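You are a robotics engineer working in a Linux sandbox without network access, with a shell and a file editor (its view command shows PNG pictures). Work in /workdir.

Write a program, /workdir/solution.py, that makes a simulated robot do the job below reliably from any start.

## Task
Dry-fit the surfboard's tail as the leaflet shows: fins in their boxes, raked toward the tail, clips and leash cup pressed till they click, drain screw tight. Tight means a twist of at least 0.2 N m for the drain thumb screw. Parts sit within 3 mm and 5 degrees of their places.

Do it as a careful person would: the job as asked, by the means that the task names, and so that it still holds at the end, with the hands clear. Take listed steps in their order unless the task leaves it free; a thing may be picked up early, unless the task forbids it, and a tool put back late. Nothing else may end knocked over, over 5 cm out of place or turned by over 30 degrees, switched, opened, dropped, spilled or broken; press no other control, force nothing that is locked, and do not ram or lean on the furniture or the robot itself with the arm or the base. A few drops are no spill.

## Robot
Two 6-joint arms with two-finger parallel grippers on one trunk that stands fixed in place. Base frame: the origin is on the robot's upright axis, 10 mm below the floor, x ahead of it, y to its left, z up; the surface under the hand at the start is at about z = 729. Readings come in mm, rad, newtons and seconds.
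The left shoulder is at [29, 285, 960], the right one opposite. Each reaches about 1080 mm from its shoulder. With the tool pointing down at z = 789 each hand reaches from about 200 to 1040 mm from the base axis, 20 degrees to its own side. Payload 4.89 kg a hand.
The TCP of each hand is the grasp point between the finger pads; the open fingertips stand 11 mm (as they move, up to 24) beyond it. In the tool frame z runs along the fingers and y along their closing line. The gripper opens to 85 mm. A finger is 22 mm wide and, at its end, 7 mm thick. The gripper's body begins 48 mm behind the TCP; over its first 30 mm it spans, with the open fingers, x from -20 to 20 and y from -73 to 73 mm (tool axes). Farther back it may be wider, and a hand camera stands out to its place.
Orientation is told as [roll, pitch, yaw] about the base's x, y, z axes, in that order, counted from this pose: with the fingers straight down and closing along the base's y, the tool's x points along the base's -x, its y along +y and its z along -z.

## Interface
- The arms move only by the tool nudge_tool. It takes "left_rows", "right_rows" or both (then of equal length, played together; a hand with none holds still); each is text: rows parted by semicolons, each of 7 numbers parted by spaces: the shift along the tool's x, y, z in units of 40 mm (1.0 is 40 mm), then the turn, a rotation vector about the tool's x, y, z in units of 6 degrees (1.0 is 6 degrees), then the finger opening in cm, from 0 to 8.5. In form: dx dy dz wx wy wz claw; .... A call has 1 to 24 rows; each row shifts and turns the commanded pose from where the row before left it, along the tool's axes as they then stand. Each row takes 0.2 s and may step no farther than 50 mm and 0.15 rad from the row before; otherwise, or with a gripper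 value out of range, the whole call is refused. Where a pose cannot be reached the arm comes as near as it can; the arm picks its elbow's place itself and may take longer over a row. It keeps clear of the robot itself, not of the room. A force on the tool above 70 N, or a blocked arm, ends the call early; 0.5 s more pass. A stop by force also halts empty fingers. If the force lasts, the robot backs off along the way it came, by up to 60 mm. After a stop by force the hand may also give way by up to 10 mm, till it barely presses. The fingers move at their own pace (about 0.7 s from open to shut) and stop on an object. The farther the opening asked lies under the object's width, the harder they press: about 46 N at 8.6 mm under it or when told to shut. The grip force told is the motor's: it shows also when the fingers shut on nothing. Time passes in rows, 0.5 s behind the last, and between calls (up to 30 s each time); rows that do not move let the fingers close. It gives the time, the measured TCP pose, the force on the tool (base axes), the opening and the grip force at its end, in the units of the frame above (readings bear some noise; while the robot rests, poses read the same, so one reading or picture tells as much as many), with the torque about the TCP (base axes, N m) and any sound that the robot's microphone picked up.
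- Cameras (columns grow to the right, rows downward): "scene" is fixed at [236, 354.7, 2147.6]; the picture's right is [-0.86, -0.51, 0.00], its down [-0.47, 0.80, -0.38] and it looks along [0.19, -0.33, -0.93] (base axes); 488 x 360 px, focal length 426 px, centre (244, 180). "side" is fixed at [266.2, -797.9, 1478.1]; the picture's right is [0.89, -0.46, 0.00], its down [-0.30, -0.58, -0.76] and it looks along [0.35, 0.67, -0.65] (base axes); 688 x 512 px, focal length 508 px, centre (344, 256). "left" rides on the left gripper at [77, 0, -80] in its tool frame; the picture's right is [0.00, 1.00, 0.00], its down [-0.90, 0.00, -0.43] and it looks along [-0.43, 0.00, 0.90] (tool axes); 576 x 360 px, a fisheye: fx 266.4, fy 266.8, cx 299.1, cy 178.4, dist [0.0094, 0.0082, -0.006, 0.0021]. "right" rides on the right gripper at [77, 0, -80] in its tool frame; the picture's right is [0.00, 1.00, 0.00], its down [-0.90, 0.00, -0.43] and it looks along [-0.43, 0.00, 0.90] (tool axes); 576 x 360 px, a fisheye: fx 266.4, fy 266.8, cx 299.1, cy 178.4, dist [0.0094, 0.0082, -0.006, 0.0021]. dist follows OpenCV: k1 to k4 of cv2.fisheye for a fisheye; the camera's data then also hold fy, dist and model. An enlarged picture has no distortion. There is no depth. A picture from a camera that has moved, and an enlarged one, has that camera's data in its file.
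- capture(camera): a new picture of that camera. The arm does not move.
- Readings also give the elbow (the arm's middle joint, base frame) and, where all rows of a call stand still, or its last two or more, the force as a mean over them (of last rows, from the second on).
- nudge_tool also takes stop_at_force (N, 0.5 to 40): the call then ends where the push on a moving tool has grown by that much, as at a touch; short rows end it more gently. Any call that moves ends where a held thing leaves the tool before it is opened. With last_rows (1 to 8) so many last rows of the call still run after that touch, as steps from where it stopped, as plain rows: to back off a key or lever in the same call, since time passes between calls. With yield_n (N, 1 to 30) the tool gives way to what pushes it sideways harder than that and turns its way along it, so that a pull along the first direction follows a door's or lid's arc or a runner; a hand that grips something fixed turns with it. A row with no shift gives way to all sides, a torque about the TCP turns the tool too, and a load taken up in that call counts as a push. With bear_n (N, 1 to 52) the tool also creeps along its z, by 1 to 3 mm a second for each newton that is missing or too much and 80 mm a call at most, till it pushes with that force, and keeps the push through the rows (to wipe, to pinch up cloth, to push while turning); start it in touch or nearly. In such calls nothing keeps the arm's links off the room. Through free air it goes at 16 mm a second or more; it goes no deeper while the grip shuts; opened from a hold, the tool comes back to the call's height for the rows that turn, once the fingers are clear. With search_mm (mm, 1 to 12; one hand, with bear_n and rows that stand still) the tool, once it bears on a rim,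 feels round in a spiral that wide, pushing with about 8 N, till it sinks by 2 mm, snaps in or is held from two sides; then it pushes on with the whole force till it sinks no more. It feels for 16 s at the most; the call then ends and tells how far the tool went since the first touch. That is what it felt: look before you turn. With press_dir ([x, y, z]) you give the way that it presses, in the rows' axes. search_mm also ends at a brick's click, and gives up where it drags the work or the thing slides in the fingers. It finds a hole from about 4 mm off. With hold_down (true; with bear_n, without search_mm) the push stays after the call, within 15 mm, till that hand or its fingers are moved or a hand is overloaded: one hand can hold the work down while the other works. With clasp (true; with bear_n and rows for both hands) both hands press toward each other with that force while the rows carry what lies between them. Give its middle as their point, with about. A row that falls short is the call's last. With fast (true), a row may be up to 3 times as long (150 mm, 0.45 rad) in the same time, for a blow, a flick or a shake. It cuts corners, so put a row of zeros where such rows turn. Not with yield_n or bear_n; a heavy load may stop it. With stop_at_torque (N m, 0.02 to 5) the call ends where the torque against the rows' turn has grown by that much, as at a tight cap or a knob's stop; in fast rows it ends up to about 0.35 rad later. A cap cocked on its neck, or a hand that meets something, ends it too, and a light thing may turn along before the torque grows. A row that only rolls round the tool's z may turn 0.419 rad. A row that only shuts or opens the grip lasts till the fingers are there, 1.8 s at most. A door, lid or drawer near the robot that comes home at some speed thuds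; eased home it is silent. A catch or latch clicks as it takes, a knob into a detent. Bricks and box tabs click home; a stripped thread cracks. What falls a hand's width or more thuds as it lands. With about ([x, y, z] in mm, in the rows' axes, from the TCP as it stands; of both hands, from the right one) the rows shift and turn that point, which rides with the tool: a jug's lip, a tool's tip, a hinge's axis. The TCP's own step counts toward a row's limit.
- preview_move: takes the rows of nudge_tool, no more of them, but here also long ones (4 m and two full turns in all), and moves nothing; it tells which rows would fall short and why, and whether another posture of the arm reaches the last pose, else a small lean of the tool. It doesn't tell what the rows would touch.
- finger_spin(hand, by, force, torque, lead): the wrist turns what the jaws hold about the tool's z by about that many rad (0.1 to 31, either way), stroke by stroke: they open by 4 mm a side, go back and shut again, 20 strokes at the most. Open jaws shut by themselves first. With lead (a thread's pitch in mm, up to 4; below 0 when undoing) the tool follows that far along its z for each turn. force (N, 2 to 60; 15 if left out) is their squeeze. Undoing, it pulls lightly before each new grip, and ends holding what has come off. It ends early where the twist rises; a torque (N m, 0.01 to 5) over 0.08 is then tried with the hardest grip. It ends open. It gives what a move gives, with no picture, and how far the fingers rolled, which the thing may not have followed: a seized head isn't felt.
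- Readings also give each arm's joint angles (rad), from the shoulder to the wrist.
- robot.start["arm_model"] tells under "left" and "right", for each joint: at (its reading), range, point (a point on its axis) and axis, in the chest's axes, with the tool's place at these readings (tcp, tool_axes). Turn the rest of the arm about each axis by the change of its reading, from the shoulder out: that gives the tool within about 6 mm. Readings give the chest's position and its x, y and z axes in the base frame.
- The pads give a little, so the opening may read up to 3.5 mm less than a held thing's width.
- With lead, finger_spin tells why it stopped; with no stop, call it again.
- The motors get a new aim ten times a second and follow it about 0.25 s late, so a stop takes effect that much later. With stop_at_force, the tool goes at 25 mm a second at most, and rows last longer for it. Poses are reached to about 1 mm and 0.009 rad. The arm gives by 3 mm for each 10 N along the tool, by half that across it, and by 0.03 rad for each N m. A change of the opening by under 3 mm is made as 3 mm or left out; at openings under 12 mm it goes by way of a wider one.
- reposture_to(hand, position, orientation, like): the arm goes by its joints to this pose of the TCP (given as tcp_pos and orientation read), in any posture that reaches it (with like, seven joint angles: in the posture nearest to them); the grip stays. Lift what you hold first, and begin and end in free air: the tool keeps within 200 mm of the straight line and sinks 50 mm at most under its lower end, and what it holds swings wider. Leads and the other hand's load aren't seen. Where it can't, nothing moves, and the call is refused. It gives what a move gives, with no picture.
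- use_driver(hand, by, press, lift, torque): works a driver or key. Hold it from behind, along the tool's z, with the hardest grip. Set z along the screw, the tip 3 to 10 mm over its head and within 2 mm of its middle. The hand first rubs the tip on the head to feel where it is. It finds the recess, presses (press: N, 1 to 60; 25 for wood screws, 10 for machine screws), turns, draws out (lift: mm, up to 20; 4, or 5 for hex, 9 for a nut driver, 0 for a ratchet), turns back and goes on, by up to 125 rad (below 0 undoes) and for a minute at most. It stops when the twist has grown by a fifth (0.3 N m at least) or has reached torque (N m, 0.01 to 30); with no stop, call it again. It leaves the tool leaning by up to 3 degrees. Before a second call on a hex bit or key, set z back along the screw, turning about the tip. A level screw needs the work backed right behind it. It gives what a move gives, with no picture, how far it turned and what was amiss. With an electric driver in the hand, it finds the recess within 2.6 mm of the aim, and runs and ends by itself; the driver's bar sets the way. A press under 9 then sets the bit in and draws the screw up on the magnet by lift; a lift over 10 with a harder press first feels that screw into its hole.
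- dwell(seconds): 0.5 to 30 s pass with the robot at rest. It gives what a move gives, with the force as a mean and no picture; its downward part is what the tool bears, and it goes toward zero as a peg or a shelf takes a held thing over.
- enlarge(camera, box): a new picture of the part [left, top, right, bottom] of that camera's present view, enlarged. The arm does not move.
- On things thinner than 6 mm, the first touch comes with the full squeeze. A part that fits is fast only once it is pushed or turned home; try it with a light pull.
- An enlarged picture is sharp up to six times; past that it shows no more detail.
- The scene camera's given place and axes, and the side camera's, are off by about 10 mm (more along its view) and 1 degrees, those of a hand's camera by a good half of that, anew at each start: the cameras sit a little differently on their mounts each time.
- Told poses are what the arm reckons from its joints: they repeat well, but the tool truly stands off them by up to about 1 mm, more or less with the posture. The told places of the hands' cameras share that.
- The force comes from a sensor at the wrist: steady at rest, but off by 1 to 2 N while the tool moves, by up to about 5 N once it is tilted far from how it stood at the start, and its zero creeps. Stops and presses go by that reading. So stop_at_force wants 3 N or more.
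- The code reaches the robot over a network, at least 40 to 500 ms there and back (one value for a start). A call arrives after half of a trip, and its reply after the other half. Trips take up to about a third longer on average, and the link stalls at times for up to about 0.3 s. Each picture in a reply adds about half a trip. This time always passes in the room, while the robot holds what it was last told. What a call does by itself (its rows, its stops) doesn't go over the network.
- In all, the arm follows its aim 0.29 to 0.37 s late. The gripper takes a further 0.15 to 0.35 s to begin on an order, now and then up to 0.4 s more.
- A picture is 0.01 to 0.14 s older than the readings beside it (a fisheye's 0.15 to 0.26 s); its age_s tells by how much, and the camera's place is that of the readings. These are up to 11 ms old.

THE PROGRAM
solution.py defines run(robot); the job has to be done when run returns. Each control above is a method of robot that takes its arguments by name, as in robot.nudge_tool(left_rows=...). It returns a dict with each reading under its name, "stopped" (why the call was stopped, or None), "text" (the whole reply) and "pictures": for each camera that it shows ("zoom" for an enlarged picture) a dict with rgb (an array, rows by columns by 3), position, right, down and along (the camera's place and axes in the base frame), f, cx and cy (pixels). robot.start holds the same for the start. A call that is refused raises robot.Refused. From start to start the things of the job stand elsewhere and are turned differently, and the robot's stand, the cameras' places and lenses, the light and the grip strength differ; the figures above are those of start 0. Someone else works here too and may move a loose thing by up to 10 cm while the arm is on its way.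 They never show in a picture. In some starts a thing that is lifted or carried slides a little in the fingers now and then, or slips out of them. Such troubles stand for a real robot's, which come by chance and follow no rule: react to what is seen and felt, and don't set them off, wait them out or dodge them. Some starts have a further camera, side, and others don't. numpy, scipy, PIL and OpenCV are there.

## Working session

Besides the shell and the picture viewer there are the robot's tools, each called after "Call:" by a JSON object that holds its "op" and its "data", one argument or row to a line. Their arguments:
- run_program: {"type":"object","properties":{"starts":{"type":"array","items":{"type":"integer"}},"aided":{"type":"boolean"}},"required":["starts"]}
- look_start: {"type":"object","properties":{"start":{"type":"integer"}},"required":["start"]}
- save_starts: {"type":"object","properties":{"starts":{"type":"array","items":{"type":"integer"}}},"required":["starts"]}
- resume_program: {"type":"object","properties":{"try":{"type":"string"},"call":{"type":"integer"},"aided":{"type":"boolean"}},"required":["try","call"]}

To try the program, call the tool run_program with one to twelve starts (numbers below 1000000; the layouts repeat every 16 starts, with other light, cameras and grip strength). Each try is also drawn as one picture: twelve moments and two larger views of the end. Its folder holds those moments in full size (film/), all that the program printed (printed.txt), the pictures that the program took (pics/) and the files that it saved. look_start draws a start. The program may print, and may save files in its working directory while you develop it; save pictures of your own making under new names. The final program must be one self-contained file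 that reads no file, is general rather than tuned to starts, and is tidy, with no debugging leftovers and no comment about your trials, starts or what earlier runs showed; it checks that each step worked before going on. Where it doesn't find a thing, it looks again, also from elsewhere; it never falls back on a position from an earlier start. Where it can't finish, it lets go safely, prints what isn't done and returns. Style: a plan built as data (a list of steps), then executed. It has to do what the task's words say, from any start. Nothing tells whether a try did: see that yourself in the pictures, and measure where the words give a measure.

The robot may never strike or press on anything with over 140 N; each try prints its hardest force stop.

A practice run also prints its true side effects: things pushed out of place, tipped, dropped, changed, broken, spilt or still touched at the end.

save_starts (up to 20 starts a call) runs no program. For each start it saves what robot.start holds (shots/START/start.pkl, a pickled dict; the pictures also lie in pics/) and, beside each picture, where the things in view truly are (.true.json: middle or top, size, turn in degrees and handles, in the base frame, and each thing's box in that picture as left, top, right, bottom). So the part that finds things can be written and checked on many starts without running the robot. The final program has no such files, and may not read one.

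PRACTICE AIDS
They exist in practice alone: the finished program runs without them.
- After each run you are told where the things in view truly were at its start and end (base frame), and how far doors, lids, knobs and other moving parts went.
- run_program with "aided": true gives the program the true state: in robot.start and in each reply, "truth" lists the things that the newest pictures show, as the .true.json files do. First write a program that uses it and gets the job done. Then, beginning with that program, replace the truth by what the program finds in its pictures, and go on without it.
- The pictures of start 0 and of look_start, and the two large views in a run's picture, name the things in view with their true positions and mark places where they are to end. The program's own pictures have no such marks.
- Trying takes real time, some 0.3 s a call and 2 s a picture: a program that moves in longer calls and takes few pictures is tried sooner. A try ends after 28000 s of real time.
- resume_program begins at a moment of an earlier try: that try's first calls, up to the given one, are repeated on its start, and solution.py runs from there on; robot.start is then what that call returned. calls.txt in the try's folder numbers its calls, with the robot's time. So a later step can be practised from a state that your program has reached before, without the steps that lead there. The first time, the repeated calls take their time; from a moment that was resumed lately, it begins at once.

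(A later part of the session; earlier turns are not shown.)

```bash
cd /workdir && ls && wc -l src/*.py && ls runs | tail -20 && cat src/a_geom.py src/c_kit.py
```

```text
__pycache__
an1.py
ba0.py
ba1.py
bak
base0.py
base1.py
common.py
dev.py
dims.py
drop.py
ed.py
ev.sh
exp.py
harness.py
lg.sh
mk.sh
mont.py
off1.py
old
pics
runs
shots
show.py
solution.py
src
start0
stats.py
sv.pkl
t_board.py
t_dim.py
t_edge.py
t_fin.py
t_fin2.py
t_hand.py
t_miss.py
t_plan.py
t_rack.py
t_spot.py
t_stock.py
t_x.py
v
vis0.py
  133 src/a_geom.py
  209 src/b_vision.py
  307 src/c_kit.py
  228 src/d_arm.py
  216 src/e_bench.py
  119 src/f_grasps.py
  626 src/g_job.py
 1838 total
030_start2
030_start3
030_start4
030_start5
030_start9
031_start2
032_start10
033_start0
033_start1
033_start13
033_start14
033_start15
033_start2
033_start7
033_start8
034_start14
035_start12
035_start15
035_start3
035_start4
"""Dry-fit a five-fin surfboard tail with a two-armed robot.

Lengths are in mm, angles in rad, forces in N.  A pose is a 4 x 4 matrix.
"""
import copy
import itertools
from dataclasses import dataclass, field

import cv2
import numpy as np
from scipy.ndimage import gaussian_filter1d
from scipy.optimize import least_squares
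from scipy.spatial import cKDTree
from scipy.spatial.transform import Rotation

HANDS = ("left", "right")
OTHER = {"left": "right", "right": "left"}
SIDE = {"left": 1.0, "right": -1.0}
UP = np.array([0.0, 0.0, 1.0])


class Setback(Exception):
    """An action did not have the effect that was expected of it."""


# ---------------------------------------------------------------- geometry

def pose(place=(0, 0, 0), turn=(0, 0, 0)):
    T = np.eye(4)
    T[:3, :3] = cv2.Rodrigues(np.array(turn, float))[0]
    T[:3, 3] = place
    return T


def shift(x=0.0, y=0.0, z=0.0):
    T = np.eye(4)
    T[:3, 3] = x, y, z
    return T


def upright(place, yaw):
    return pose(place, (0, 0, yaw))


def inv(T):
    out = np.eye(4)
    out[:3, :3] = T[:3, :3].T
    out[:3, 3] = -T[:3, :3].T @ T[:3, 3]
    return out


def apply(T, points):
    return np.asarray(points, float) @ T[:3, :3].T + T[:3, 3]


def turn_of(T):
    return Rotation.from_matrix(T[:3, :3]).as_rotvec()


def yaw_of(T):
    return np.arctan2(T[1, 0], T[0, 0])


def tilt_of(T):
    return np.arccos(np.clip(T[2, 2], -1, 1))


def wrap(angle, period=2 * np.pi):
    return (angle + period / 2) % period - period / 2


def unit(v):
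    return v / (np.linalg.norm(v, axis=-1, keepdims=True) + 1e-12)


def gap(A, B):
    """Distance and angle between two poses."""
    return np.linalg.norm(A[:3, 3] - B[:3, 3]), np.linalg.norm(turn_of(inv(A) @ B))


def swing(a, b):
    """Rotation vector of the shortest turn that takes direction a to direction b."""
    axis = np.cross(a, b)
    return unit(axis) * np.arctan2(np.linalg.norm(axis), np.dot(a, b))


def lattice(low, high, step):
    """Points, at most step apart, that fill a block."""
    lines = [np.linspace(a, b, int(np.ceil((b - a) / step)) + 1) for a, b in zip(low, high)]
    return np.stack(np.meshgrid(*lines), -1).reshape(-1, 3)


def distances(points, blocks):
    """For each block (low corner, high corner) how far the nearest point lies outside it."""
    beyond = np.maximum(blocks[:, None, 0] - points, points - blocks[:, None, 1])
    return (np.linalg.norm(np.maximum(beyond, 0), axis=2) + np.minimum(beyond.max(2), 0)).min(1, initial=1e3)


def padded(points, margin):
    """The corners of an upright block that holds the points with a margin."""
    return corners([(points.min(0) - margin, points.max(0) + margin)])


def corners(blocks):
    return np.array([corner for block in blocks for corner in itertools.product(*np.transpose(block))])


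DOWN = np.diag([-1.0, 1.0, -1.0, 1.0])


def tool(place, yaw=0.0, pitch=0.0, roll=0.0):
    """Tool pose: fingers down, pitched about the closing line, rolled, and turned by yaw."""
    return upright(place, yaw) @ pose(turn=(roll, 0, 0)) @ pose(turn=(0, pitch, 0)) @ DOWN


def split(T):
    """A tool pose as six numbers (place, lean, yaw) that can be blended without winding up the wrist."""
    lean = swing(-UP, T[:3, 2])
    return np.r_[T[:3, 3], lean[:2], yaw_of(pose(turn=-lean) @ T @ DOWN)]


def join(v):
    return pose(v[:3], (v[3], v[4], 0)) @ upright((0, 0, 0), v[5]) @ DOWN


def between(A, B, step, turn=0.13):
    """Tool poses from A (left out) to B, at most step and turn apart."""
    a, b = split(A), split(B)
    d = b - a
    n = int(max(1, np.ceil(np.linalg.norm(d[:3]) / step),
                np.ceil((np.linalg.norm(d[3:5]) + abs(d[5])) / turn)))
    return [join(a + d * k / n) for k in range(1, n + 1)]


# ----------------------------------------------------------------- the kit
# Shapes at the kit's nominal size; its true scale is measured.  The board's frame lies
# in its top at the middle pocket, with x toward the nose.

POCKETS = {                     # name: x, y, length
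    "front left": (140, 165, 136), "front right": (140, -165, 136),
    "rear left": (-15, 110, 116), "rear right": (-15, -110, 116),
    "middle": (0, 0, 166),
}
HOLES = {"drain": (180, 0, 22), "leash": (-145, 0, 28)}     # name: x, y, diameter
HOSTS = ("short box", "medium box", "long box", "collar", "cup")       # these go into the board itself
UNKEYED = ("collar", "screw")      # these look and fit the same however they are turned about their axes
BOARD_HEIGHT = 80.0
BOARD_OUTLINE = np.array([(-190, 92), (-178, 113), (-140, 136), (-60, 169), (0, 189), (100, 212), (400, 250)])
TABS = {"small fin": 69, "large fin": 89, "keel": 119}
RACK_SLOTS = {104: "small fin", 52: "small fin", 0: "large fin", -52: "large fin", -104: "keel"}
RAIL_FEET = {"screw": 7.5, "clip": 9.5}     # how high above the table these stand in their rail
STOCK = {"short box": 2, "medium box": 2, "long box": 1, "collar": 1, "cup": 1, "screw": 1,
         "small fin": 2, "large fin": 2, "keel": 1, "clip": 5, "rack": 1}
LEVEL = (3, 3, 0.5, 0.005, 0.005, 0.2)      # how unsure the pose of a thing on a level surface is
FACES = np.pi / 2 * np.array([  # the ways to rest, in the order of the turns that it takes to get upright
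    (0, 0, 0), (0, 1, 0), (0, -1, 0), (1, 0, 0), (-1, 0, 0), (2, 0, 0)])
SOCKET = 12.2                   # from a box's end to the middle of its clip socket
FIN_PROFILE = np.array([        # in chords behind the blade's front, and in blade heights
    (0, 0), (.06, .127), (.169, .289), (.291, .44), (.432, .584), (.636, .745), (.839, .867), (1.02, .945),
    (1.214, .998), (1.27, 1), (1.321, .953), (1.291, .872), (1.197, .747), (1.077, .597), (.989, .446),
    (.95, .296), (.961, .148), (1, 0)])


class Solid:
    """An upright block, or without a width a cylinder, with rounded edges."""

    def __init__(self, length, width, low, high, rounding, chamfer=0):
        half = np.array([length, width or length]) / 2
        self.low, self.high, self.rounding = np.r_[-half, low], np.r_[half, high], rounding
        self.round = not width
        corners = circle(2, count=32)[:, :2] if self.round else np.array([(1, -1), (1, 1), (-1, 1), (-1, -1)])
        self.core = corners * (half - rounding)
        if chamfer:
            self.core = np.hstack([self.core + chamfer * unit(np.roll(self.core, way, 0) - self.core)
                                   for way in (1, -1)]).reshape(-1, 2)

    def silhouette(self, eye, step=None):
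        r, ends = self.rounding, np.roll(self.core, -1, 0)
        normals = np.cross(np.c_[unit(ends - self.core), 0 * ends[:, 0]], UP)
        front = ((eye[:2] - self.core) * normals[:, :2]).sum(1) > r
        levels = {-1: self.low[2] + r, 1: self.high[2] - r}
        lines = [(np.r_[a, z], np.r_[b, z], normal + way * UP)
                 for way, z in levels.items() for a, b, normal, seen in zip(self.core, ends, normals, front)
                 if seen != ((eye[2] - z) * way > r)]
        lines += [(np.r_[a, levels[-1]], np.r_[a, levels[1]], normals[i] + normals[i - 1])
                  for i, a in enumerate(self.core) if front[i] != front[i - 1]]
        edges = np.vstack([segment(*line, 0, step) for line in lines])
        normal = unit(np.cross(edges[:, 3:6], edges[:, :3] - eye))
        edges[:, 6:9] = normal * np.sign((normal * edges[:, 6:9]).sum(1, keepdims=True))
        edges[:, :3] += r * edges[:, 6:9]
        return edges

    def covers(self, eye, points):
        """Which of the points lie before or behind this solid, seen from eye."""
        size = np.array([0.92, 0.38, 1]) if self.round else 1
        blocks = [(pose(turn=turn * UP), self.low * size, self.high * size)
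                  for turn in np.arange(4 if self.round else 1) * np.pi / 4]
        return blocked(eye, 2 * points - eye, blocks)

    def points(self):
        points = lattice(self.low, self.high, max(4.0, min(self.high[:2]) / 10))
        points = points[((points == self.low) | (points == self.high)).any(1)]
        if self.round:
            radius = np.linalg.norm(points[:, :2], axis=1, keepdims=True)
            points[:, :2] *= self.high[0] / np.maximum(radius, self.high[0])
        return points


@dataclass(eq=False)
class Kind:
    """A sort of part.  Its frame lies in the middle of its foot, with z up and x along it."""
    name: str
    solids: list
    depth: float                    # how far it goes into its seat
    hue: tuple = None               # middle and half width in degrees, least saturation
    marks: np.ndarray = field(default_factory=lambda: np.zeros((0, 10)))
    blade: np.ndarray = None        # a fin's outline

    def __post_init__(self):
        self.points = np.vstack([solid.points() for solid in self.solids])
        if self.blade is not None:
            outline = self.blade[:, ::2].astype(np.float32)
            inner = [p for p in lattice(self.blade.min(0), self.blade.max(0), 5.0)
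                     if cv2.pointPolygonTest(outline, (p[0], p[2]), False) > 0]
            self.points = np.vstack([self.points, inner, self.rim()[:, :3]])
        self.body = self.solids[-1]
        self.low, self.high = self.points.min(0), self.points.max(0)
        self.middle = (self.low + self.high) / 2
        self.faces = FACES[3:5] if self.blade is not None else FACES[[0, 1, 2, 5]] if self.body.round else FACES

    def rim(self):
        return np.vstack([segment(a, b, np.cross((0, 1, 0), unit(b - a))) for a, b in zip(self.blade, self.blade[1:])])

    def edges(self, eye):
        """The edges that show from eye, which is given in the part's frame."""
        if self.blade is not None:
            tab = self.body.silhouette(eye, 1.2)
            toe = tab[tab[:, 0] > self.blade[0, 0] - 4]
            if abs(unit(eye - self.middle)[1]) < 0.3:
                return toe
            return np.vstack([toe[::3], tab[tab[:, 2] < self.depth - 1][::4], self.rim()])
        edges = [solid.silhouette(eye, 1.5 if self.name == "clip" else None) for solid in self.solids]
        if len(self.solids) > 1:        # shank and head: keep the outline that they have together
            edges = [own[~other.covers(eye, own[:, :3])] for own, other in zip(edges, self.solids[::-1])]
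        if unit(eye - self.body.high[2] * UP)[2] > 0.1:
            edges.append(self.marks)
        return np.vstack(edges)

    def coloured(self, colours):
        """Which of the colours could be this part's."""
        if self.hue is None:
            return np.ones(colours.shape[:-1], bool)
        hsv = cv2.cvtColor(colours.reshape(1, -1, 3) / 255, cv2.COLOR_RGB2HSV).reshape(colours.shape)
        return (abs(wrap(hsv[..., 0] - self.hue[0], 360)) < self.hue[1]) & (hsv[..., 1] > self.hue[2])

    def colour_share(self, shot, T):
        """How much of the part, if it is at T, has the right colour in the picture."""
        points = apply(T, self.points + 0.2 * (self.points.mean(0) - self.points))
        if self.blade is None:
            points = points[points[:, 2] > points[:, 2].max() - 3]
        points = points[shot.shows(points)]
        return self.coloured(shot.colours(points)).mean() if len(points) else 0.0

    def filtered(self, shot):
        """The view in which this part's outline stands out best."""
        return shot.tinted(self.hue[0]) if self.hue and not len(self.marks) else shot

    def resting(self, face):
        """The part's pose when it rests, turned by face, on the level plane with its middle over the origin."""
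        T = pose(turn=face) @ shift(*-self.middle)
        return shift(z=-apply(T, self.points)[:, 2].min()) @ T

    def measure(self, shots, T, about, spread, reaches=(3.0, 1.5, 0.8), sunk=-1.0):
        """The part's pose improved from pictures, moving along and about the axes of the frame about."""
        views = []
        for shot in shots:
            edges = self.edges(apply(inv(T), shot.eye[:3, 3])) + np.r_[np.zeros(9), shot.sign]
            views.append((shot, moved(inv(about) @ T, edges[edges[:, 2] > sunk])))
        fitted, share = refine(views, about, spread, reaches)
        seen = fitted @ inv(about) @ T
        if self.name in UNKEYED:
            seen = seen @ pose(turn=-yaw_of(inv(T) @ seen) * UP)
        if self.name == "rack":     # the fins hide much of its outline, but not the ends of its slots
            share = refine([(shot, self.marks) for shot in shots], seen, spread, (2, 1))[1]
        return seen, share

    def slid(self, shot, T, pads):
        """The pose and score of the part between the pads, where it may have slid from T."""
        size, view = 1 if self.blade is None else 3, self.filtered(shot)
        spread = (3, 0.8, 3, 0.005, 0.1, 0.01)

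        def fit(x, z, pitch):
            start = pads @ pose((size * x, 0, size * z), (0, pitch, 0)) @ inv(pads) @ T
            rough, _ = self.measure([view], start, pads, spread, (4 * size, 2 * size, size))
            seen, share = self.measure([view], rough, pads, spread, (size, 0.8, 0.5))
            return seen, share - 0.2 * gap(T, seen)[1]

        return best_fit(itertools.starmap(fit, itertools.product((0, 5, -5), (0, 5, -5), (0, 0.17, -0.17, 0.36, -0.36))))

    def spot(self, shot, centre, radius, count=1, face=(0, 0, 0)):
        """Poses and scores of such parts that rest, turned by face, on the level surface through centre."""
        rest, view = self.resting(face), self.filtered(shot)
        pattern = moved(rest, self.edges(apply(inv(rest), 400 * UP))) + np.r_[np.zeros(9), view.sign]
        height, size = pattern[:, 2].mean(), np.linalg.norm(pattern[:, :2], axis=1).max()
        step, lopsided = max(1.25, size / 50), self.blade is not None or len(self.solids) > 1 and np.any(face)
        yaws = np.arange(0, np.pi * (1 + lopsided), 3 * step / size)
        places = detect(view, pattern, centre + height * UP, radius, yaws, count, step)
        if np.any(face) and not lopsided or self.name == "rack":
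            places += [place @ pose(turn=np.pi * UP) for place in places]
        found = []
        for place in places:
            T, share = self.measure([view], place @ shift(z=-height) @ rest, place, LEVEL, (2.4 * step, 1.2 * step, 1))
            if self.colour_share(shot, T) > 0.4:
                found.append((T, share * shot.shows(apply(T, self.points[::7])).mean()))
        return found

    def triangulate(self, shots, guesses):
        """The pose and score of a part that may lie on or lean against anything; the guesses are from the first shot."""
        views, best = [self.filtered(shot) for shot in shots], (None, 0.0)
        size = np.clip(self.high[0] / 5, 5, 12)
        for rises, leans, play in (((0,), (0,), 0.004), ((0,), (0,), 0.2), ((10, 22, 40), (0, 0.3, -0.3, 0.3j, -0.3j), 0.2),
                                   ((25, 45), 0.65 * np.exp(0.25j * np.pi * np.arange(8)), 0.2)):
            for T, rise, lean in itertools.product(guesses, rises, leans):
                middle = apply(T, self.middle)
                about = shift(*middle + rise * unit(shots[0].eye[:3, 3] - middle))
                T = about @ pose(turn=(lean.real, lean.imag, 0)) @ shift(*-middle) @ T
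                for reaches in ((size, size, size / 2), (size / 3, 1.2, 0.8)):
                    T, share = self.measure(views, T, about, (10, 10, 10, play, play, 0.2), reaches)
                marked = len(self.marks) and any(unit(apply(inv(T), view.eye[:3, 3]))[2] > 0.25 for view in views)
                shown = sorted(view.shows(apply(T, self.points[::7])).mean() for view in views)[-2]
                best = max(best, (T, (share + 0.1 * marked) * min(1, 2 * shown)), key=lambda fit: fit[1])
            if best[1] > 0.85:
                break
        return best


def make_kit(scale):
    def solid(*sizes):
        return Solid(*np.multiply(sizes, scale))

    def marks(*edges):
        return np.vstack(edges) * np.r_[[scale] * 3, [1] * 7]

    def box(name, length, hue=None):
        sockets = [rectangle(14.1, 9.15, 1, (end * (length / 2 - SOCKET), 0, 24)) for end in (1, -1)]
        return Kind(name, [solid(length, 30, 0, 24, 0.6, 1.4)], 20 * scale, hue,
                    marks(rectangle(length - 46, 7.7, 1, (0, 0, 24)), *sockets))

    def fin(name, chord, height, hue):
        (u, v), tab = FIN_PROFILE.T, TABS[name]
        blade = np.c_[tab / 2 - 10.4 - chord * u, 0 * u, 14 + height * v] * scale
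        return Kind(name, [solid(tab, 6.45, 0, 14, 0.4)], 14 * scale, hue, blade=blade)

    bar = [segment((-7, y, 20.5), (7, y, 20.5), (0, np.sign(y), 0), -1, 1.5) for y in (0.9, -0.9)]
    slots = [rectangle(TABS[name] + 2, 8.6, 1, (0, y, 28)) for y, name in RACK_SLOTS.items()]
    kinds = [
        Kind("rack", [solid(150, 248, 0, 28, 1.5)], 0, (30, 22, 0.2),
             marks(*(slot[slot[:, 0] > slot[:, 0].max() - 12] for slot in slots))),
        box("short box", 116), box("medium box", 136), box("long box", 166, (220, 30, 0.15)),
        fin("small fin", 88, 92, (48, 15, 0.45)), fin("large fin", 104, 112, (178, 35, 0.35)),
        fin("keel", 124, 150, (3, 18, 0.4)),
        Kind("collar", [solid(22, 0, 0, 24, 1.4)], 20 * scale, (48, 20, 0.3),
             marks(circle(20, 0, (0, 0, 24)), circle(12.6, 0, (0, 0, 24)))),
        Kind("cup", [solid(28, 0, 0, 24, 1.4)], 20 * scale, None,
             marks(circle(22.7, 1, (0, 0, 24)), *bar)),
        Kind("screw", [solid(9.6, 0, 0, 12, 0.8), solid(26.6, 0, 12, 26, 1.0)], 12 * scale),
        Kind("clip", [solid(13.2, 8.2, 0, 10, 0.5), solid(34, 16, 10, 24.3, 1.8)], 10 * scale, (25, 15, 0.5)),
    ]
    return {kind.name: kind for kind in kinds}


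def board_edges(scale):
    edges = [rectangle(length * scale + 0.85, 30 * scale + 0.85, 1, (x * scale, y * scale, 0), 3.5)
             for x, y, length in POCKETS.values()]
    edges += [circle(diameter * scale + 0.55, 1, (x * scale, y * scale, 0)) for x, y, diameter in HOLES.values()]
    return np.vstack(edges)


def find_board(shot, centre):
    """The board's pose at nominal scale, from the pattern of its dark pockets; None if it is not seen."""
    step = 2.0
    image, points, valid = shot.plan_view(centre, 560, step)
    grey = cv2.GaussianBlur(image[..., 0], (0, 0), 0.8)
    around = cv2.morphologyEx(grey, cv2.MORPH_CLOSE, cv2.getStructuringElement(cv2.MORPH_ELLIPSE, (27, 27)))
    dark = cv2.morphologyEx(((grey < 0.72 * around) & valid).astype(np.uint8), cv2.MORPH_OPEN, np.ones((6, 6)))
    spots = []
    for contour in cv2.findContours(dark, cv2.RETR_LIST, cv2.CHAIN_APPROX_NONE)[0]:
        (column, row), sides, _ = cv2.minAreaRect(contour)
        if 12 < min(sides) * step < 45 and cv2.contourArea(contour) > 0.65 * np.prod(sides):
            spots.append((complex(*points[0, 0, :2]) + step * complex(column, row), max(sides) * step))
    if len(spots) < 4:
        return None
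    places, lengths = map(np.array, zip(*spots))
    marks = np.array([*POCKETS.values(), *HOLES.values()], float)
    pattern = marks[:, 0] + 1j * marks[:, 1]
    best, board = 3.0, None
    for (i, j), (a, b) in itertools.product(itertools.combinations(range(len(POCKETS)), 2),
                                            itertools.permutations(places[lengths > 70], 2)):
        factor = (a - b) / (pattern[i] - pattern[j])
        if not 0.7 < abs(factor) < 1.4:
            continue
        origin = a - factor * pattern[i]
        miss = abs((origin + factor * pattern)[:, None] - places) + abs(abs(factor) * marks[:, 2:] - lengths) / 2
        score = np.exp(-(miss.min(1) / 16) ** 2).sum()
        if score > best:
            eye = shot.eye[:3, 3]
            place = eye + ((origin.real, origin.imag, centre[2]) - eye) / abs(factor)
            best, board = score, upright(place, np.angle(factor))
    return board


def sight_board(shot, board, scale):
    """The pose that a board of nominal size would have in this picture, and how well it fits."""
    eye = shot.eye[:3, 3]
    expected = upright(eye + (board[:3, 3] - eye) / scale, yaw_of(board))
    guesses = [T for T in (expected, find_board(shot, expected[:3, 3])) if T is not None]
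    fits = [refine([(shot, board_edges(1.0))], T, (10, 10, 10, 0.03, 0.03, 0.03), (12, 6, 3, 1.5, 1)) for T in guesses]
    return max(fits, key=lambda fit: fit[1])


def solve_mount(sights, board, scale, spread):
    """The camera's true seat on its hand, the board's pose and the scale that explain all the sights.

    spread tells how far off the given board pose (6) and scale (1) may be.
    """
    marks = board_edges(1.0)[::4, :3]
    views = [(shot, marks[shot.shows(apply(seen, marks))], seen) for shot, seen in sights]
    spread = np.r_[[6.0] * 3, [0.012] * 3, spread]

    def unpack(x):
        x = x * spread
        return pose(x[:3], x[3:6]), board @ pose(x[6:9], x[9:12]), scale + x[12]

    def misses(x):
        mount, T, size = unpack(x)
        pixels = [shot.lens(apply(inv(shot.told @ mount) @ T, size * points)) - shot.pixels(apply(seen, points))
                  for shot, points, seen in views]
        return np.concatenate([x] + [4 * miss.ravel() / np.sqrt(len(miss)) for miss in pixels])

    return unpack(least_squares(misses, np.zeros(13)).x)
```

```bash
cd /workdir && cat src/b_vision.py src/d_arm.py
```

```text
# ------------------------------------------------------------------ vision
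# A set of edges is an array with one row per sample: point (3), tangent (3),
# outward direction (3) and sign (+1 brighter outward, -1 darker outward, 0 either).

def segment(a, b, outward, sign=0, step=None):
    a, b = np.array(a, float), np.array(b, float)
    length = np.linalg.norm(b - a)
    count = max(1, int(length / step if step else length ** 0.65))
    points = a + (b - a) * ((np.arange(count) + 0.5) / count)[:, None]
    return np.c_[points, np.tile(np.r_[unit(b - a), outward, sign], (count, 1))]


def rectangle(length, width, sign=0, at=(0, 0, 0), corner=1.0):
    x, y = length / 2, width / 2
    sides = [segment((corner - x, s * y, 0), (x - corner, s * y, 0), (0, s, 0), sign) for s in (1, -1)]
    sides += [segment((s * x, corner - y, 0), (s * x, y - corner, 0), (s, 0, 0), sign, width / 9) for s in (1, -1)]
    return moved(shift(*at), np.vstack(sides))


def circle(diameter, sign=0, at=(0, 0, 0), count=40):
    angle = (np.arange(count) + 0.5) * 2 * np.pi / count
    outward = np.c_[np.cos(angle), np.sin(angle), np.zeros(count)]
    return np.c_[outward * diameter / 2 + at, np.cross(UP, outward), outward, np.full(count, sign)]


def moved(T, edges):
    R = T[:3, :3].T
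    return np.c_[apply(T, edges[:, :3]), edges[:, 3:6] @ R, edges[:, 6:9] @ R, edges[:, 9]]


def blocked(origin, points, blocks):
    """Which points are hidden from origin by one of the blocks (pose, low corner, high corner)."""
    hidden = np.zeros(len(points), bool)
    for T, low, high in blocks:
        start = apply(inv(T), origin)
        way = apply(inv(T), points) - start + 1e-9
        a, b = (low - start) / way, (high - start) / way
        enter, leave = np.minimum(a, b).max(1), np.maximum(a, b).min(1)
        hidden |= (enter < leave) & (enter < 1) & (leave > 0)
    return hidden


class Shot:
    """A picture with its camera, and with the blocks and points (screen) that may be in the way."""

    def __init__(self, picture, mount, blocks=(), screen=()):
        self.image = picture["rgb"].astype(np.float32)
        self.size = np.array(self.image.shape[1::-1])
        axes = Rotation.from_matrix(np.stack([picture[k] for k in ("right", "down", "along")], 1))
        self.told = pose(picture["position"], axes.as_rotvec())
        self.eye = self.told @ mount
        self.focal = np.array([picture["f"], picture.get("fy", picture["f"])])
        self.centre = np.array([picture["cx"], picture["cy"]]) - 0.5
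        self.fisheye = picture["dist"] if picture.get("model") == "fisheye" else None
        self.blocks, self.screen = list(blocks), np.reshape(screen, (-1, 3))
        self.sign = 0           # what a part's outline looks like, as an edge's sign

    def lens(self, points):
        """Pixels of points that are given in the camera's frame."""
        xy, z = points[..., :2], points[..., 2:]
        if self.fisheye is None:
            return self.centre + self.focal * xy / np.maximum(z, 1e-3)
        radius = np.linalg.norm(xy, axis=-1, keepdims=True) + 1e-9
        angle = np.arctan2(radius, z)
        bent = angle * np.polyval(np.r_[self.fisheye[::-1], 1], angle ** 2)
        return self.centre + self.focal * xy * bent / radius

    def pixels(self, points):
        return self.lens(apply(inv(self.eye), points))

    def within(self, pixels, border=2):
        return np.all((pixels > border) & (pixels < self.size - 1 - border), -1)

    def shows(self, points):
        eye = self.eye[:3, 3]
        screen = self.screen[self.screen[:, 2] > points[:, 2].min(initial=np.inf) + 6]
        screen = screen[self.within(self.pixels(screen), -40)]
        beside = ((screen - eye) ** 2).sum(1) - (unit(points - eye) @ (screen - eye).T) ** 2
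        hidden = ((beside < 6.5 ** 2) & (screen[:, 2] > points[:, 2:] + 6)).any(1)
        return self.within(self.pixels(points), 5) & ~hidden & ~blocked(eye, points, self.blocks)

    def sample(self, pixels):
        return cv2.remap(self.image, pixels.astype(np.float32), None, cv2.INTER_LINEAR,
                         borderMode=cv2.BORDER_REPLICATE)

    def colours(self, points):
        return self.sample(self.pixels(points)[None])[0]

    def tinted(self, hue):
        """The same view in grey, the brighter the more a thing leans toward that hue."""
        shot = copy.copy(self)
        weights = 80 * np.cos(np.radians(hue - np.array([0, 120, 240], np.float32)))
        shot.image = np.dstack([np.clip(100 + np.log(self.image + 20) @ weights, 0, None)] * 3)
        shot.sign = -1
        return shot

    def plan_view(self, centre, radius, step):
        """The level plane through centre as seen from above: picture, its points, and where it is valid."""
        line = np.arange(-radius, radius + step / 2, step)
        x, y = np.meshgrid(line, line)
        points = np.stack([x, y, 0 * x], -1) + centre
        pixels = self.pixels(points)
        return self.sample(pixels), points, self.within(pixels)

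    def trace(self, edges, reach):
        """Look across each edge (camera's frame) for the picture's own edge, up to reach mm away.

        Returns which were found, their pixels, their normals and the pixels per mm.
        """
        at = self.lens(edges[:, :3])
        along = unit(self.lens(edges[:, :3] + 0.3 * edges[:, 3:6]) - at)
        across = along[:, ::-1] * (1, -1)
        outward = self.lens(edges[:, :3] + 0.3 * edges[:, 6:9]) - at
        across *= np.where((across * outward).sum(1) < 0, -1, 1)[:, None]
        zoom = self.focal[0] / np.maximum(edges[:, 2], 1.0)
        typical = np.median(zoom)
        blur, span = max(0.8, 0.14 * typical), max(2.0, reach * typical)
        offsets = np.arange(-int(2 * span + 6 * blur), int(2 * span + 6 * blur) + 1) / 2
        line = at[:, None] + offsets[None, :, None] * across[:, None]
        strips = np.linspace(-1, 1, 5) * max(1.5, 0.6 * typical)
        profile = np.mean([self.sample(line + s * along[:, None]) for s in strips], 0)
        slope = gaussian_filter1d(profile, 2 * blur, axis=1, order=1) * 5 * blur
        sign = edges[:, 9:]
        strength = np.where(sign == 0, np.sqrt((slope ** 2).mean(2)), sign * slope.mean(2))
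        before, here, after = strength[:, :-2], strength[:, 1:-1], strength[:, 2:]
        faintest = np.minimum(4.0, 0.8 + 0.05 * profile.mean(2)[:, 1:-1])
        peak = (here > before) & (here >= after) & (here > faintest) & (abs(offsets[1:-1]) <= span)
        best = np.argmax(peak * here * np.exp(-(offsets[1:-1] / span) ** 2), 1)
        pick = np.arange(len(edges)), best
        curve = np.minimum(before[pick] - 2 * here[pick] + after[pick], -1e-6)
        found = peak[pick] & self.within(at)
        offset = np.where(found, offsets[best + 1] + 0.25 * (before[pick] - after[pick]) / curve, 0)
        return found, at + offset[:, None] * across, across, zoom


def refine(views, guess, spread, reaches=(3.0, 1.5, 0.8)):
    """Move a pose till its edges lie on those of the pictures; each view is a shot with its edges.

    spread tells how far off the guess may be, along and about its own axes.
    Returns the pose and the share of the visible edges that agree with it, in their worse half.
    """
    views = [(shot, edges[shot.shows(apply(guess, edges[:, :3]))]) for shot, edges in views]
    views = [(shot, inv(shot.eye) @ guess, edges) for shot, edges in views if len(edges) >= 8]
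    if not views:
        return guess, 0.0
    points, spread, x = np.vstack([edges[:, :3] for *_, edges in views]), np.array(spread, float), np.zeros(6)
    for reach in reaches:
        traces = [shot.trace(moved(seen @ pose(x[:3], x[3:]), edges), reach) for shot, seen, edges in views]
        found, at, across, zoom = map(np.concatenate, zip(*traces))

        def misses(v):
            pixels = np.vstack([shot.lens(apply(seen @ pose(v[:3], v[3:]), edges[:, :3])) for shot, seen, edges in views])
            return (((pixels - at) * across).sum(1) / zoom)[found]

        slope = np.stack([misses(x + 1e-3 * d) - misses(x - 1e-3 * d) for d in np.diag(spread)], 1) / 2e-3
        miss = misses(x)
        for softness in (0.6, 0.4, 0.25, 0.2, 0.2):
            tolerance = np.maximum(softness * reach, 0.4 / zoom[found])
            weighted = slope.T * (800.0 / len(points) / (1 + (miss / tolerance) ** 2))
            step = np.linalg.solve(weighted @ slope + np.eye(6), weighted @ miss + x / spread)
            x, miss = x - spread * step, miss - slope @ step
    agree = np.zeros(len(points))
    agree[found] = np.maximum(0, 1 - (misses(x) / np.maximum(0.7, 1.8 / zoom[found])) ** 2)
    lengthwise = np.argsort(points[:, np.ptp(points, axis=0).argmax()])
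    return guess @ pose(x[:3], x[3:]), min(half.mean() for half in np.array_split(agree[lengthwise], 2))


NUDGES = [shift(x, y) for x, y in itertools.product((0, 2, -2), repeat=2)]     # other starts for a fit that may stick


def best_fit(fits):
    """The best of the (pose, score) pairs; a nearly perfect one ends the search."""
    best = None, -np.inf
    for fit in fits:
        best = max(best, fit, key=lambda fit: fit[1])
        if best[1] > 0.92:
            break
    return best


def detect(shot, edges, centre, radius, yaws, count, step):
    """The likeliest upright poses, near centre and at its height, of a flat pattern of edges."""
    half = int(np.linalg.norm(edges[:, :2], axis=1).max() / step) + 2
    image, points, valid = shot.plan_view(centre, radius + half * step, step / 2)
    image, points, valid = cv2.GaussianBlur(image, (0, 0), 1.6)[::2, ::2], points[::2, ::2], valid[::2, ::2]
    gy, gx = (g * valid[..., None] for g in np.gradient(np.log(image + 20), axis=(0, 1)))
    power = (gx ** 2 + gy ** 2).mean(2) + 0.025 ** 2
    fields = np.dstack([gx.mean(2) / np.sqrt(power), gy.mean(2) / np.sqrt(power),
                        (gx ** 2 - gy ** 2).mean(2) / power, 2 * (gx * gy).mean(2) / power]).astype(np.float32)
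    scores = []
    for yaw in yaws:
        turned = moved(upright((0, 0, 0), yaw), edges)
        column, row = np.round(turned[:, :2] / step).astype(int).T + half
        nx, ny, sign = turned[:, 6], turned[:, 7], turned[:, 9]
        template = np.zeros((2 * half + 1, 2 * half + 1, 4), np.float32)
        np.add.at(template, (row, column),
                  np.c_[sign * nx, sign * ny, (sign == 0) * (nx ** 2 - ny ** 2), (sign == 0) * 2 * nx * ny])
        scores.append(cv2.matchTemplate(fields, template / len(edges), cv2.TM_CCORR))
    score, which = np.max(scores, 0), np.argmax(scores, 0)
    found = []
    for _ in range(count):
        row, column = np.unravel_index(score.argmax(), score.shape)
        if score[row, column] < 0.25:
            break
        found.append(upright(points[row + half, column + half], yaws[which[row, column]]))
        cv2.circle(score, (int(column), int(row)), 11, -1.0, -1)
    return found


# -------------------------------------------------------------------- arms

TIP = 24.0                      # how far the nearly shut fingertips stand beyond the TCP
HAND_MARGINS = np.array([0.7] * 4 + [2.0] * 6 + [5.0] * 2)      # room that each of the hand's blocks needs


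def tip_at(opening):
    """How far the fingertips stand beyond the TCP; they swing on links."""
    return TIP - 56.9 + np.sqrt(57.15 ** 2 - (min(opening, 85) / 2 - 5.5) ** 2)


def hand_blocks(opening):
    """The gripper as blocks (low corner, high corner) in the tool's frame; the two pads come first."""
    half, tip = min(opening, 85) / 2, tip_at(opening)
    finger = [((-11, half, tip - 37), (11, half + 7, tip)),
              ((-8, half, tip - 39), (8, half + 13.5, tip - 6)),
              ((-19, half / 2, tip - 54), (19, half + 33, tip - 37)),
              ((-20, 6, tip - 69), (20, min(half + 44, 73), tip - 54))]
    other = [((a[0], -b[1], a[2]), (b[0], -a[1], b[2])) for a, b in finger]
    body = [((-20, -67, -78), (20, 67, -45)), ((-42, -42, -140), (42, 42, -72)),
            ((-60, -25, -135), (60, 25, -98)), ((52, -26, -120), (104, 26, -70))]
    return np.array([block for pair in zip(finger, other) for block in pair] + body, float)


def hand_points(opening):
    return np.vstack([lattice(low, high, 12) for low, high in hand_blocks(opening)])


def lowest(T, opening):
    """The height of the gripper's lowest corner."""
    return (hand_blocks(opening) * T[2, :3]).min(1).sum(1).min() + T[2, 3]


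def hand_at(T, opening):
    """The gripper's blocks as they stand in a camera's view; the last three hold its own camera."""
    return [(T, low - 1.5, high + 1.5) for low, high in hand_blocks(opening)]


class Arm:
    """One arm: its reach, its readings and its moves."""

    def __init__(self, robot, hand):
        self.robot, self.hand = robot, hand
        self.reply = robot.start
        self.aim = self.pose
        self.opening = min(self.width, 85.0)
        self.part = self.grasp = None           # what it holds, and the tool's pose in that part's frame
        self.doubts = 0                         # setbacks since it took hold of that part
        self.clicked = False
        self.mount = np.eye(4)
        self.first_shot = self.develop(robot.start["pictures"][hand])
        self.camera = inv(self.pose) @ self.first_shot.told
        model = robot.start["arm_model"][hand]
        point, axis = np.array(model["point"]), np.array(model["axis"])
        self.base = point[0] + robot.start["chest position"]
        self.span = sum(np.linalg.norm(np.cross(point[j] - point[i], axis[1])) for i, j in ((1, 3), (3, 4)))
        self.offset = (point[5] - point[0]) @ axis[1]
        self.wrist = abs((point[6] - point[5]) @ axis[5])
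        self.length = abs((model["tcp"] - point[5]) @ axis[6])

    def read(self, name):
        return self.reply[f"{self.hand}_{name}"]

    @property
    def pose(self):
        turn = Rotation.from_euler("xyz", self.read("orientation")).as_rotvec()
        return pose(self.read("tcp_pos"), turn) @ DOWN

    @property
    def pads(self):
        """The frame between the ends of the pads."""
        return self.pose @ shift(z=TIP - 5)

    @property
    def width(self):
        return self.read("width")

    @property
    def held(self):
        """The pose of the part in the hand."""
        return self.pose @ inv(self.grasp)

    @property
    def held_edges(self):
        """That part's edges as the hand's own camera sees them."""
        return self.part.kind.edges((self.grasp @ self.camera)[:3, 3])

    def wrist_points(self, T):
        """The three wrist joints' places with the tool at T, from the hand inward."""
        outer = T[:3, 3] - self.length * T[:3, 2]
        x, y, _ = outer - self.base
        bearing = np.arctan2(y, x) - np.arcsin(np.clip(self.offset / np.hypot(x, y), -1, 1))
        across = np.array([-np.sin(bearing), np.cos(bearing), 0.0])
        middle = outer - self.wrist * unit(np.cross(T[:3, 2], across))
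        return np.array([outer, middle, middle - self.offset * across])

    def slack(self, T):
        """How far the arm is from being fully stretched, folded or twisted with the tool at T."""
        outer, _, inner = self.wrist_points(T) - self.base
        stretch, twist = np.linalg.norm(inner), split(T)[5] - np.arctan2(inner[1], inner[0])
        return min(self.span - stretch, stretch - 200, np.hypot(*outer[:2]) - 270, 300 * (2.85 - abs(twist)))

    def drawn_in(self, T):
        """The pose T, brought toward the arm's base, or away from it, as far as is needed to reach it."""
        for step in (2, -2):
            inward = shift(*unit((self.base - T[:3, 3]) * (1, 1, 0)) * step)
            while self.slack(T) < 3 and self.slack(inward @ T) > self.slack(T) + 0.5:
                T = inward @ T
        return T

    def leant(self, frame, grasp, most):
        """A part's frame, leant about its x axis by no more than is needed to reach the grasp in it."""
        for lean in sorted(np.arange(-most, most + 0.005, 0.01), key=abs):
            T = frame @ pose(turn=(lean, 0, 0))
            if self.slack(shift(z=15) @ T @ grasp) > 7:
                return T
        return frame

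    def call(self, control, **arguments):
        self.reply = getattr(self.robot, control)(**arguments)
        self.clicked |= any(sound in str(self.reply.get("heard")) for sound in ("snap", "click"))
        return self.reply

    def play(self, poses, **options):
        """Run the tool through the poses.  Returns why it stopped early, or None."""
        for first in range(0, len(poses), 24):
            rows, aim = [], self.aim
            for T in poses[first:first + 24]:
                step, aim = inv(aim) @ T, T
                numbers = np.r_[step[:3, 3] / 40, np.degrees(turn_of(step)) / 6, self.opening / 10]
                rows.append(" ".join(f"{v:.6f}" for v in numbers))
            reply = self.call("nudge_tool", **{f"{self.hand}_rows": "; ".join(rows)}, **options)
            trouble = reply["stopped"] or next((key for key in reply if "out of reach" in key), None)
            distance, angle = gap(self.pose, aim)
            self.aim = self.pose if trouble or distance > 1.5 or angle > 0.016 else aim
            if trouble:
                return trouble
        return None

    def move(self, *targets, step=40.0, rest=0):
        """Move through free air; anything that stops the arm is a setback."""
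        poses = []
        for A, B in zip((self.aim,) + targets, targets):
            poses += between(A, B, step)
        if min(map(self.slack, poses)) < 0:
            raise Setback(f"the {self.hand} arm cannot reach that far")
        for _ in range(4):
            trouble = self.play(poses + poses[-1:] * rest)
            if trouble and (self.part or "left the tool" not in trouble):
                raise Setback(f"the {self.hand} arm was held up: {trouble}")
            if gap(self.aim, poses[-1])[0] < 0.1:
                return
            if np.linalg.norm(self.read("contact_force")) > 9:
                raise Setback(f"the {self.hand} arm has met something")
            poses, rest = between(self.aim, poses[-1], 10), 1

    def rise(self, height, step=10.0):
        self.move(self.drawn_in(shift(z=height) @ self.aim), step=step)

    def feel(self, *targets, force=6.0):
        """Move slowly; returns whether something was touched on the way."""
        poses = [T for A, B in zip((self.aim,) + targets, targets) for T in between(A, B, 3.0, 0.02)]
        return bool(self.play(poses, stop_at_force=force))

    def bear(self, force):
        """Push straight down on what the tool touches, little by little, till it clicks or has that force."""
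        for _ in range(20):
            missing = force - self.read("contact_force")[2]
            deeper = shift(z=-np.clip(0.3 * missing, 1, 4)) @ self.aim
            if missing < 1 or self.clicked or self.play(between(self.aim, deeper, 0.5) + [deeper] * 2):
                return

    def settle(self, target, points, tolerance):
        """Stand at target so that points on the tool are within tolerance of their places, seen from above.

        The joints ignore very small changes, so each new try starts with a step away.
        """
        self.move(target, step=20)
        aim = target
        for attempt in range(10):
            miss = (apply(self.pose, points) - apply(target, points)) * (1, 1, 0)
            if np.linalg.norm(miss, axis=1).max() < tolerance * (1 + attempt / 8):
                break
            aim = shift(*-miss.mean(0) / (attempt + 2)) @ aim
            self.move(shift(-2.5, 2.5, 3) @ aim @ pose(turn=(0.012, 0.012, 0.02)), aim)

    def grip(self, opening):
        self.opening = float(np.clip(opening, 0, 85))
        self.play([self.aim] * 2)

    def cloud(self, T, opening):
        """Points on the hand and the wrist with the tool at T."""
        ball = 70 * unit(lattice((-1, -1, -1), (1, 1, 1), 0.7))
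        return np.vstack([apply(T, hand_points(opening))] + [point + ball for point in self.wrist_points(T)])

    def develop(self, picture, screen=(), blocks=()):
        return Shot(picture, self.mount, [*hand_at(self.pose, self.width)[:-3], *blocks], screen)

    def would_show(self, T, points, screen, blocks=()):
        """The share of the points that the camera would see with the tool at T."""
        shot = copy.copy(self.first_shot)
        shot.eye, shot.screen = T @ self.camera @ self.mount, screen
        shot.blocks = [*hand_at(T, self.width)[:-3], *blocks]
        return shot.shows(points).mean()

    def shoot(self, points=None, screen=(), blocks=()):
        """An enlarged picture of the points, or of all that lies clear of the fingers."""
        wide = self.first_shot
        low, high = np.array([wide.centre[0] - 145, 0]), np.array([wide.centre[0] + 145, 290])
        if points is not None:
            pixels = wide.lens(apply(inv(self.pose @ self.camera @ self.mount), points))
            low, high = np.clip([pixels.min(0) - 14, pixels.max(0) + 14], 0, wide.size)
        side = int(np.clip(max(high - low), 96, min(wide.size)))
        left, top = (int(v) for v in np.clip((low + high - side) / 2, 0, wide.size - side))
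        reply = self.robot.enlarge(camera=self.hand, box=[left, top, left + side, top + side])
        return self.develop(reply["pictures"]["zoom"], screen, blocks)

    def viewpoint(self, point, distance, yaw=0.0, slant=(0.0, 0.0)):
        """A tool pose whose camera looks down at the point, more aslant where the arm is too short."""
        away = unit((point - self.base) * (1, 1, 0))
        for lean in np.arange(0, 2.0, 0.05):
            ray = unit(np.r_[slant, -1.0] + lean * away)
            T = pose(turn=swing(-UP, ray)) @ tool((0, 0, 0), yaw, 0.3)
            T[:3, 3] = point - distance * max(1.0, lean) * ray - (T @ self.camera)[:3, 3]
            if self.slack(T) > 15:
                break
        return T
```

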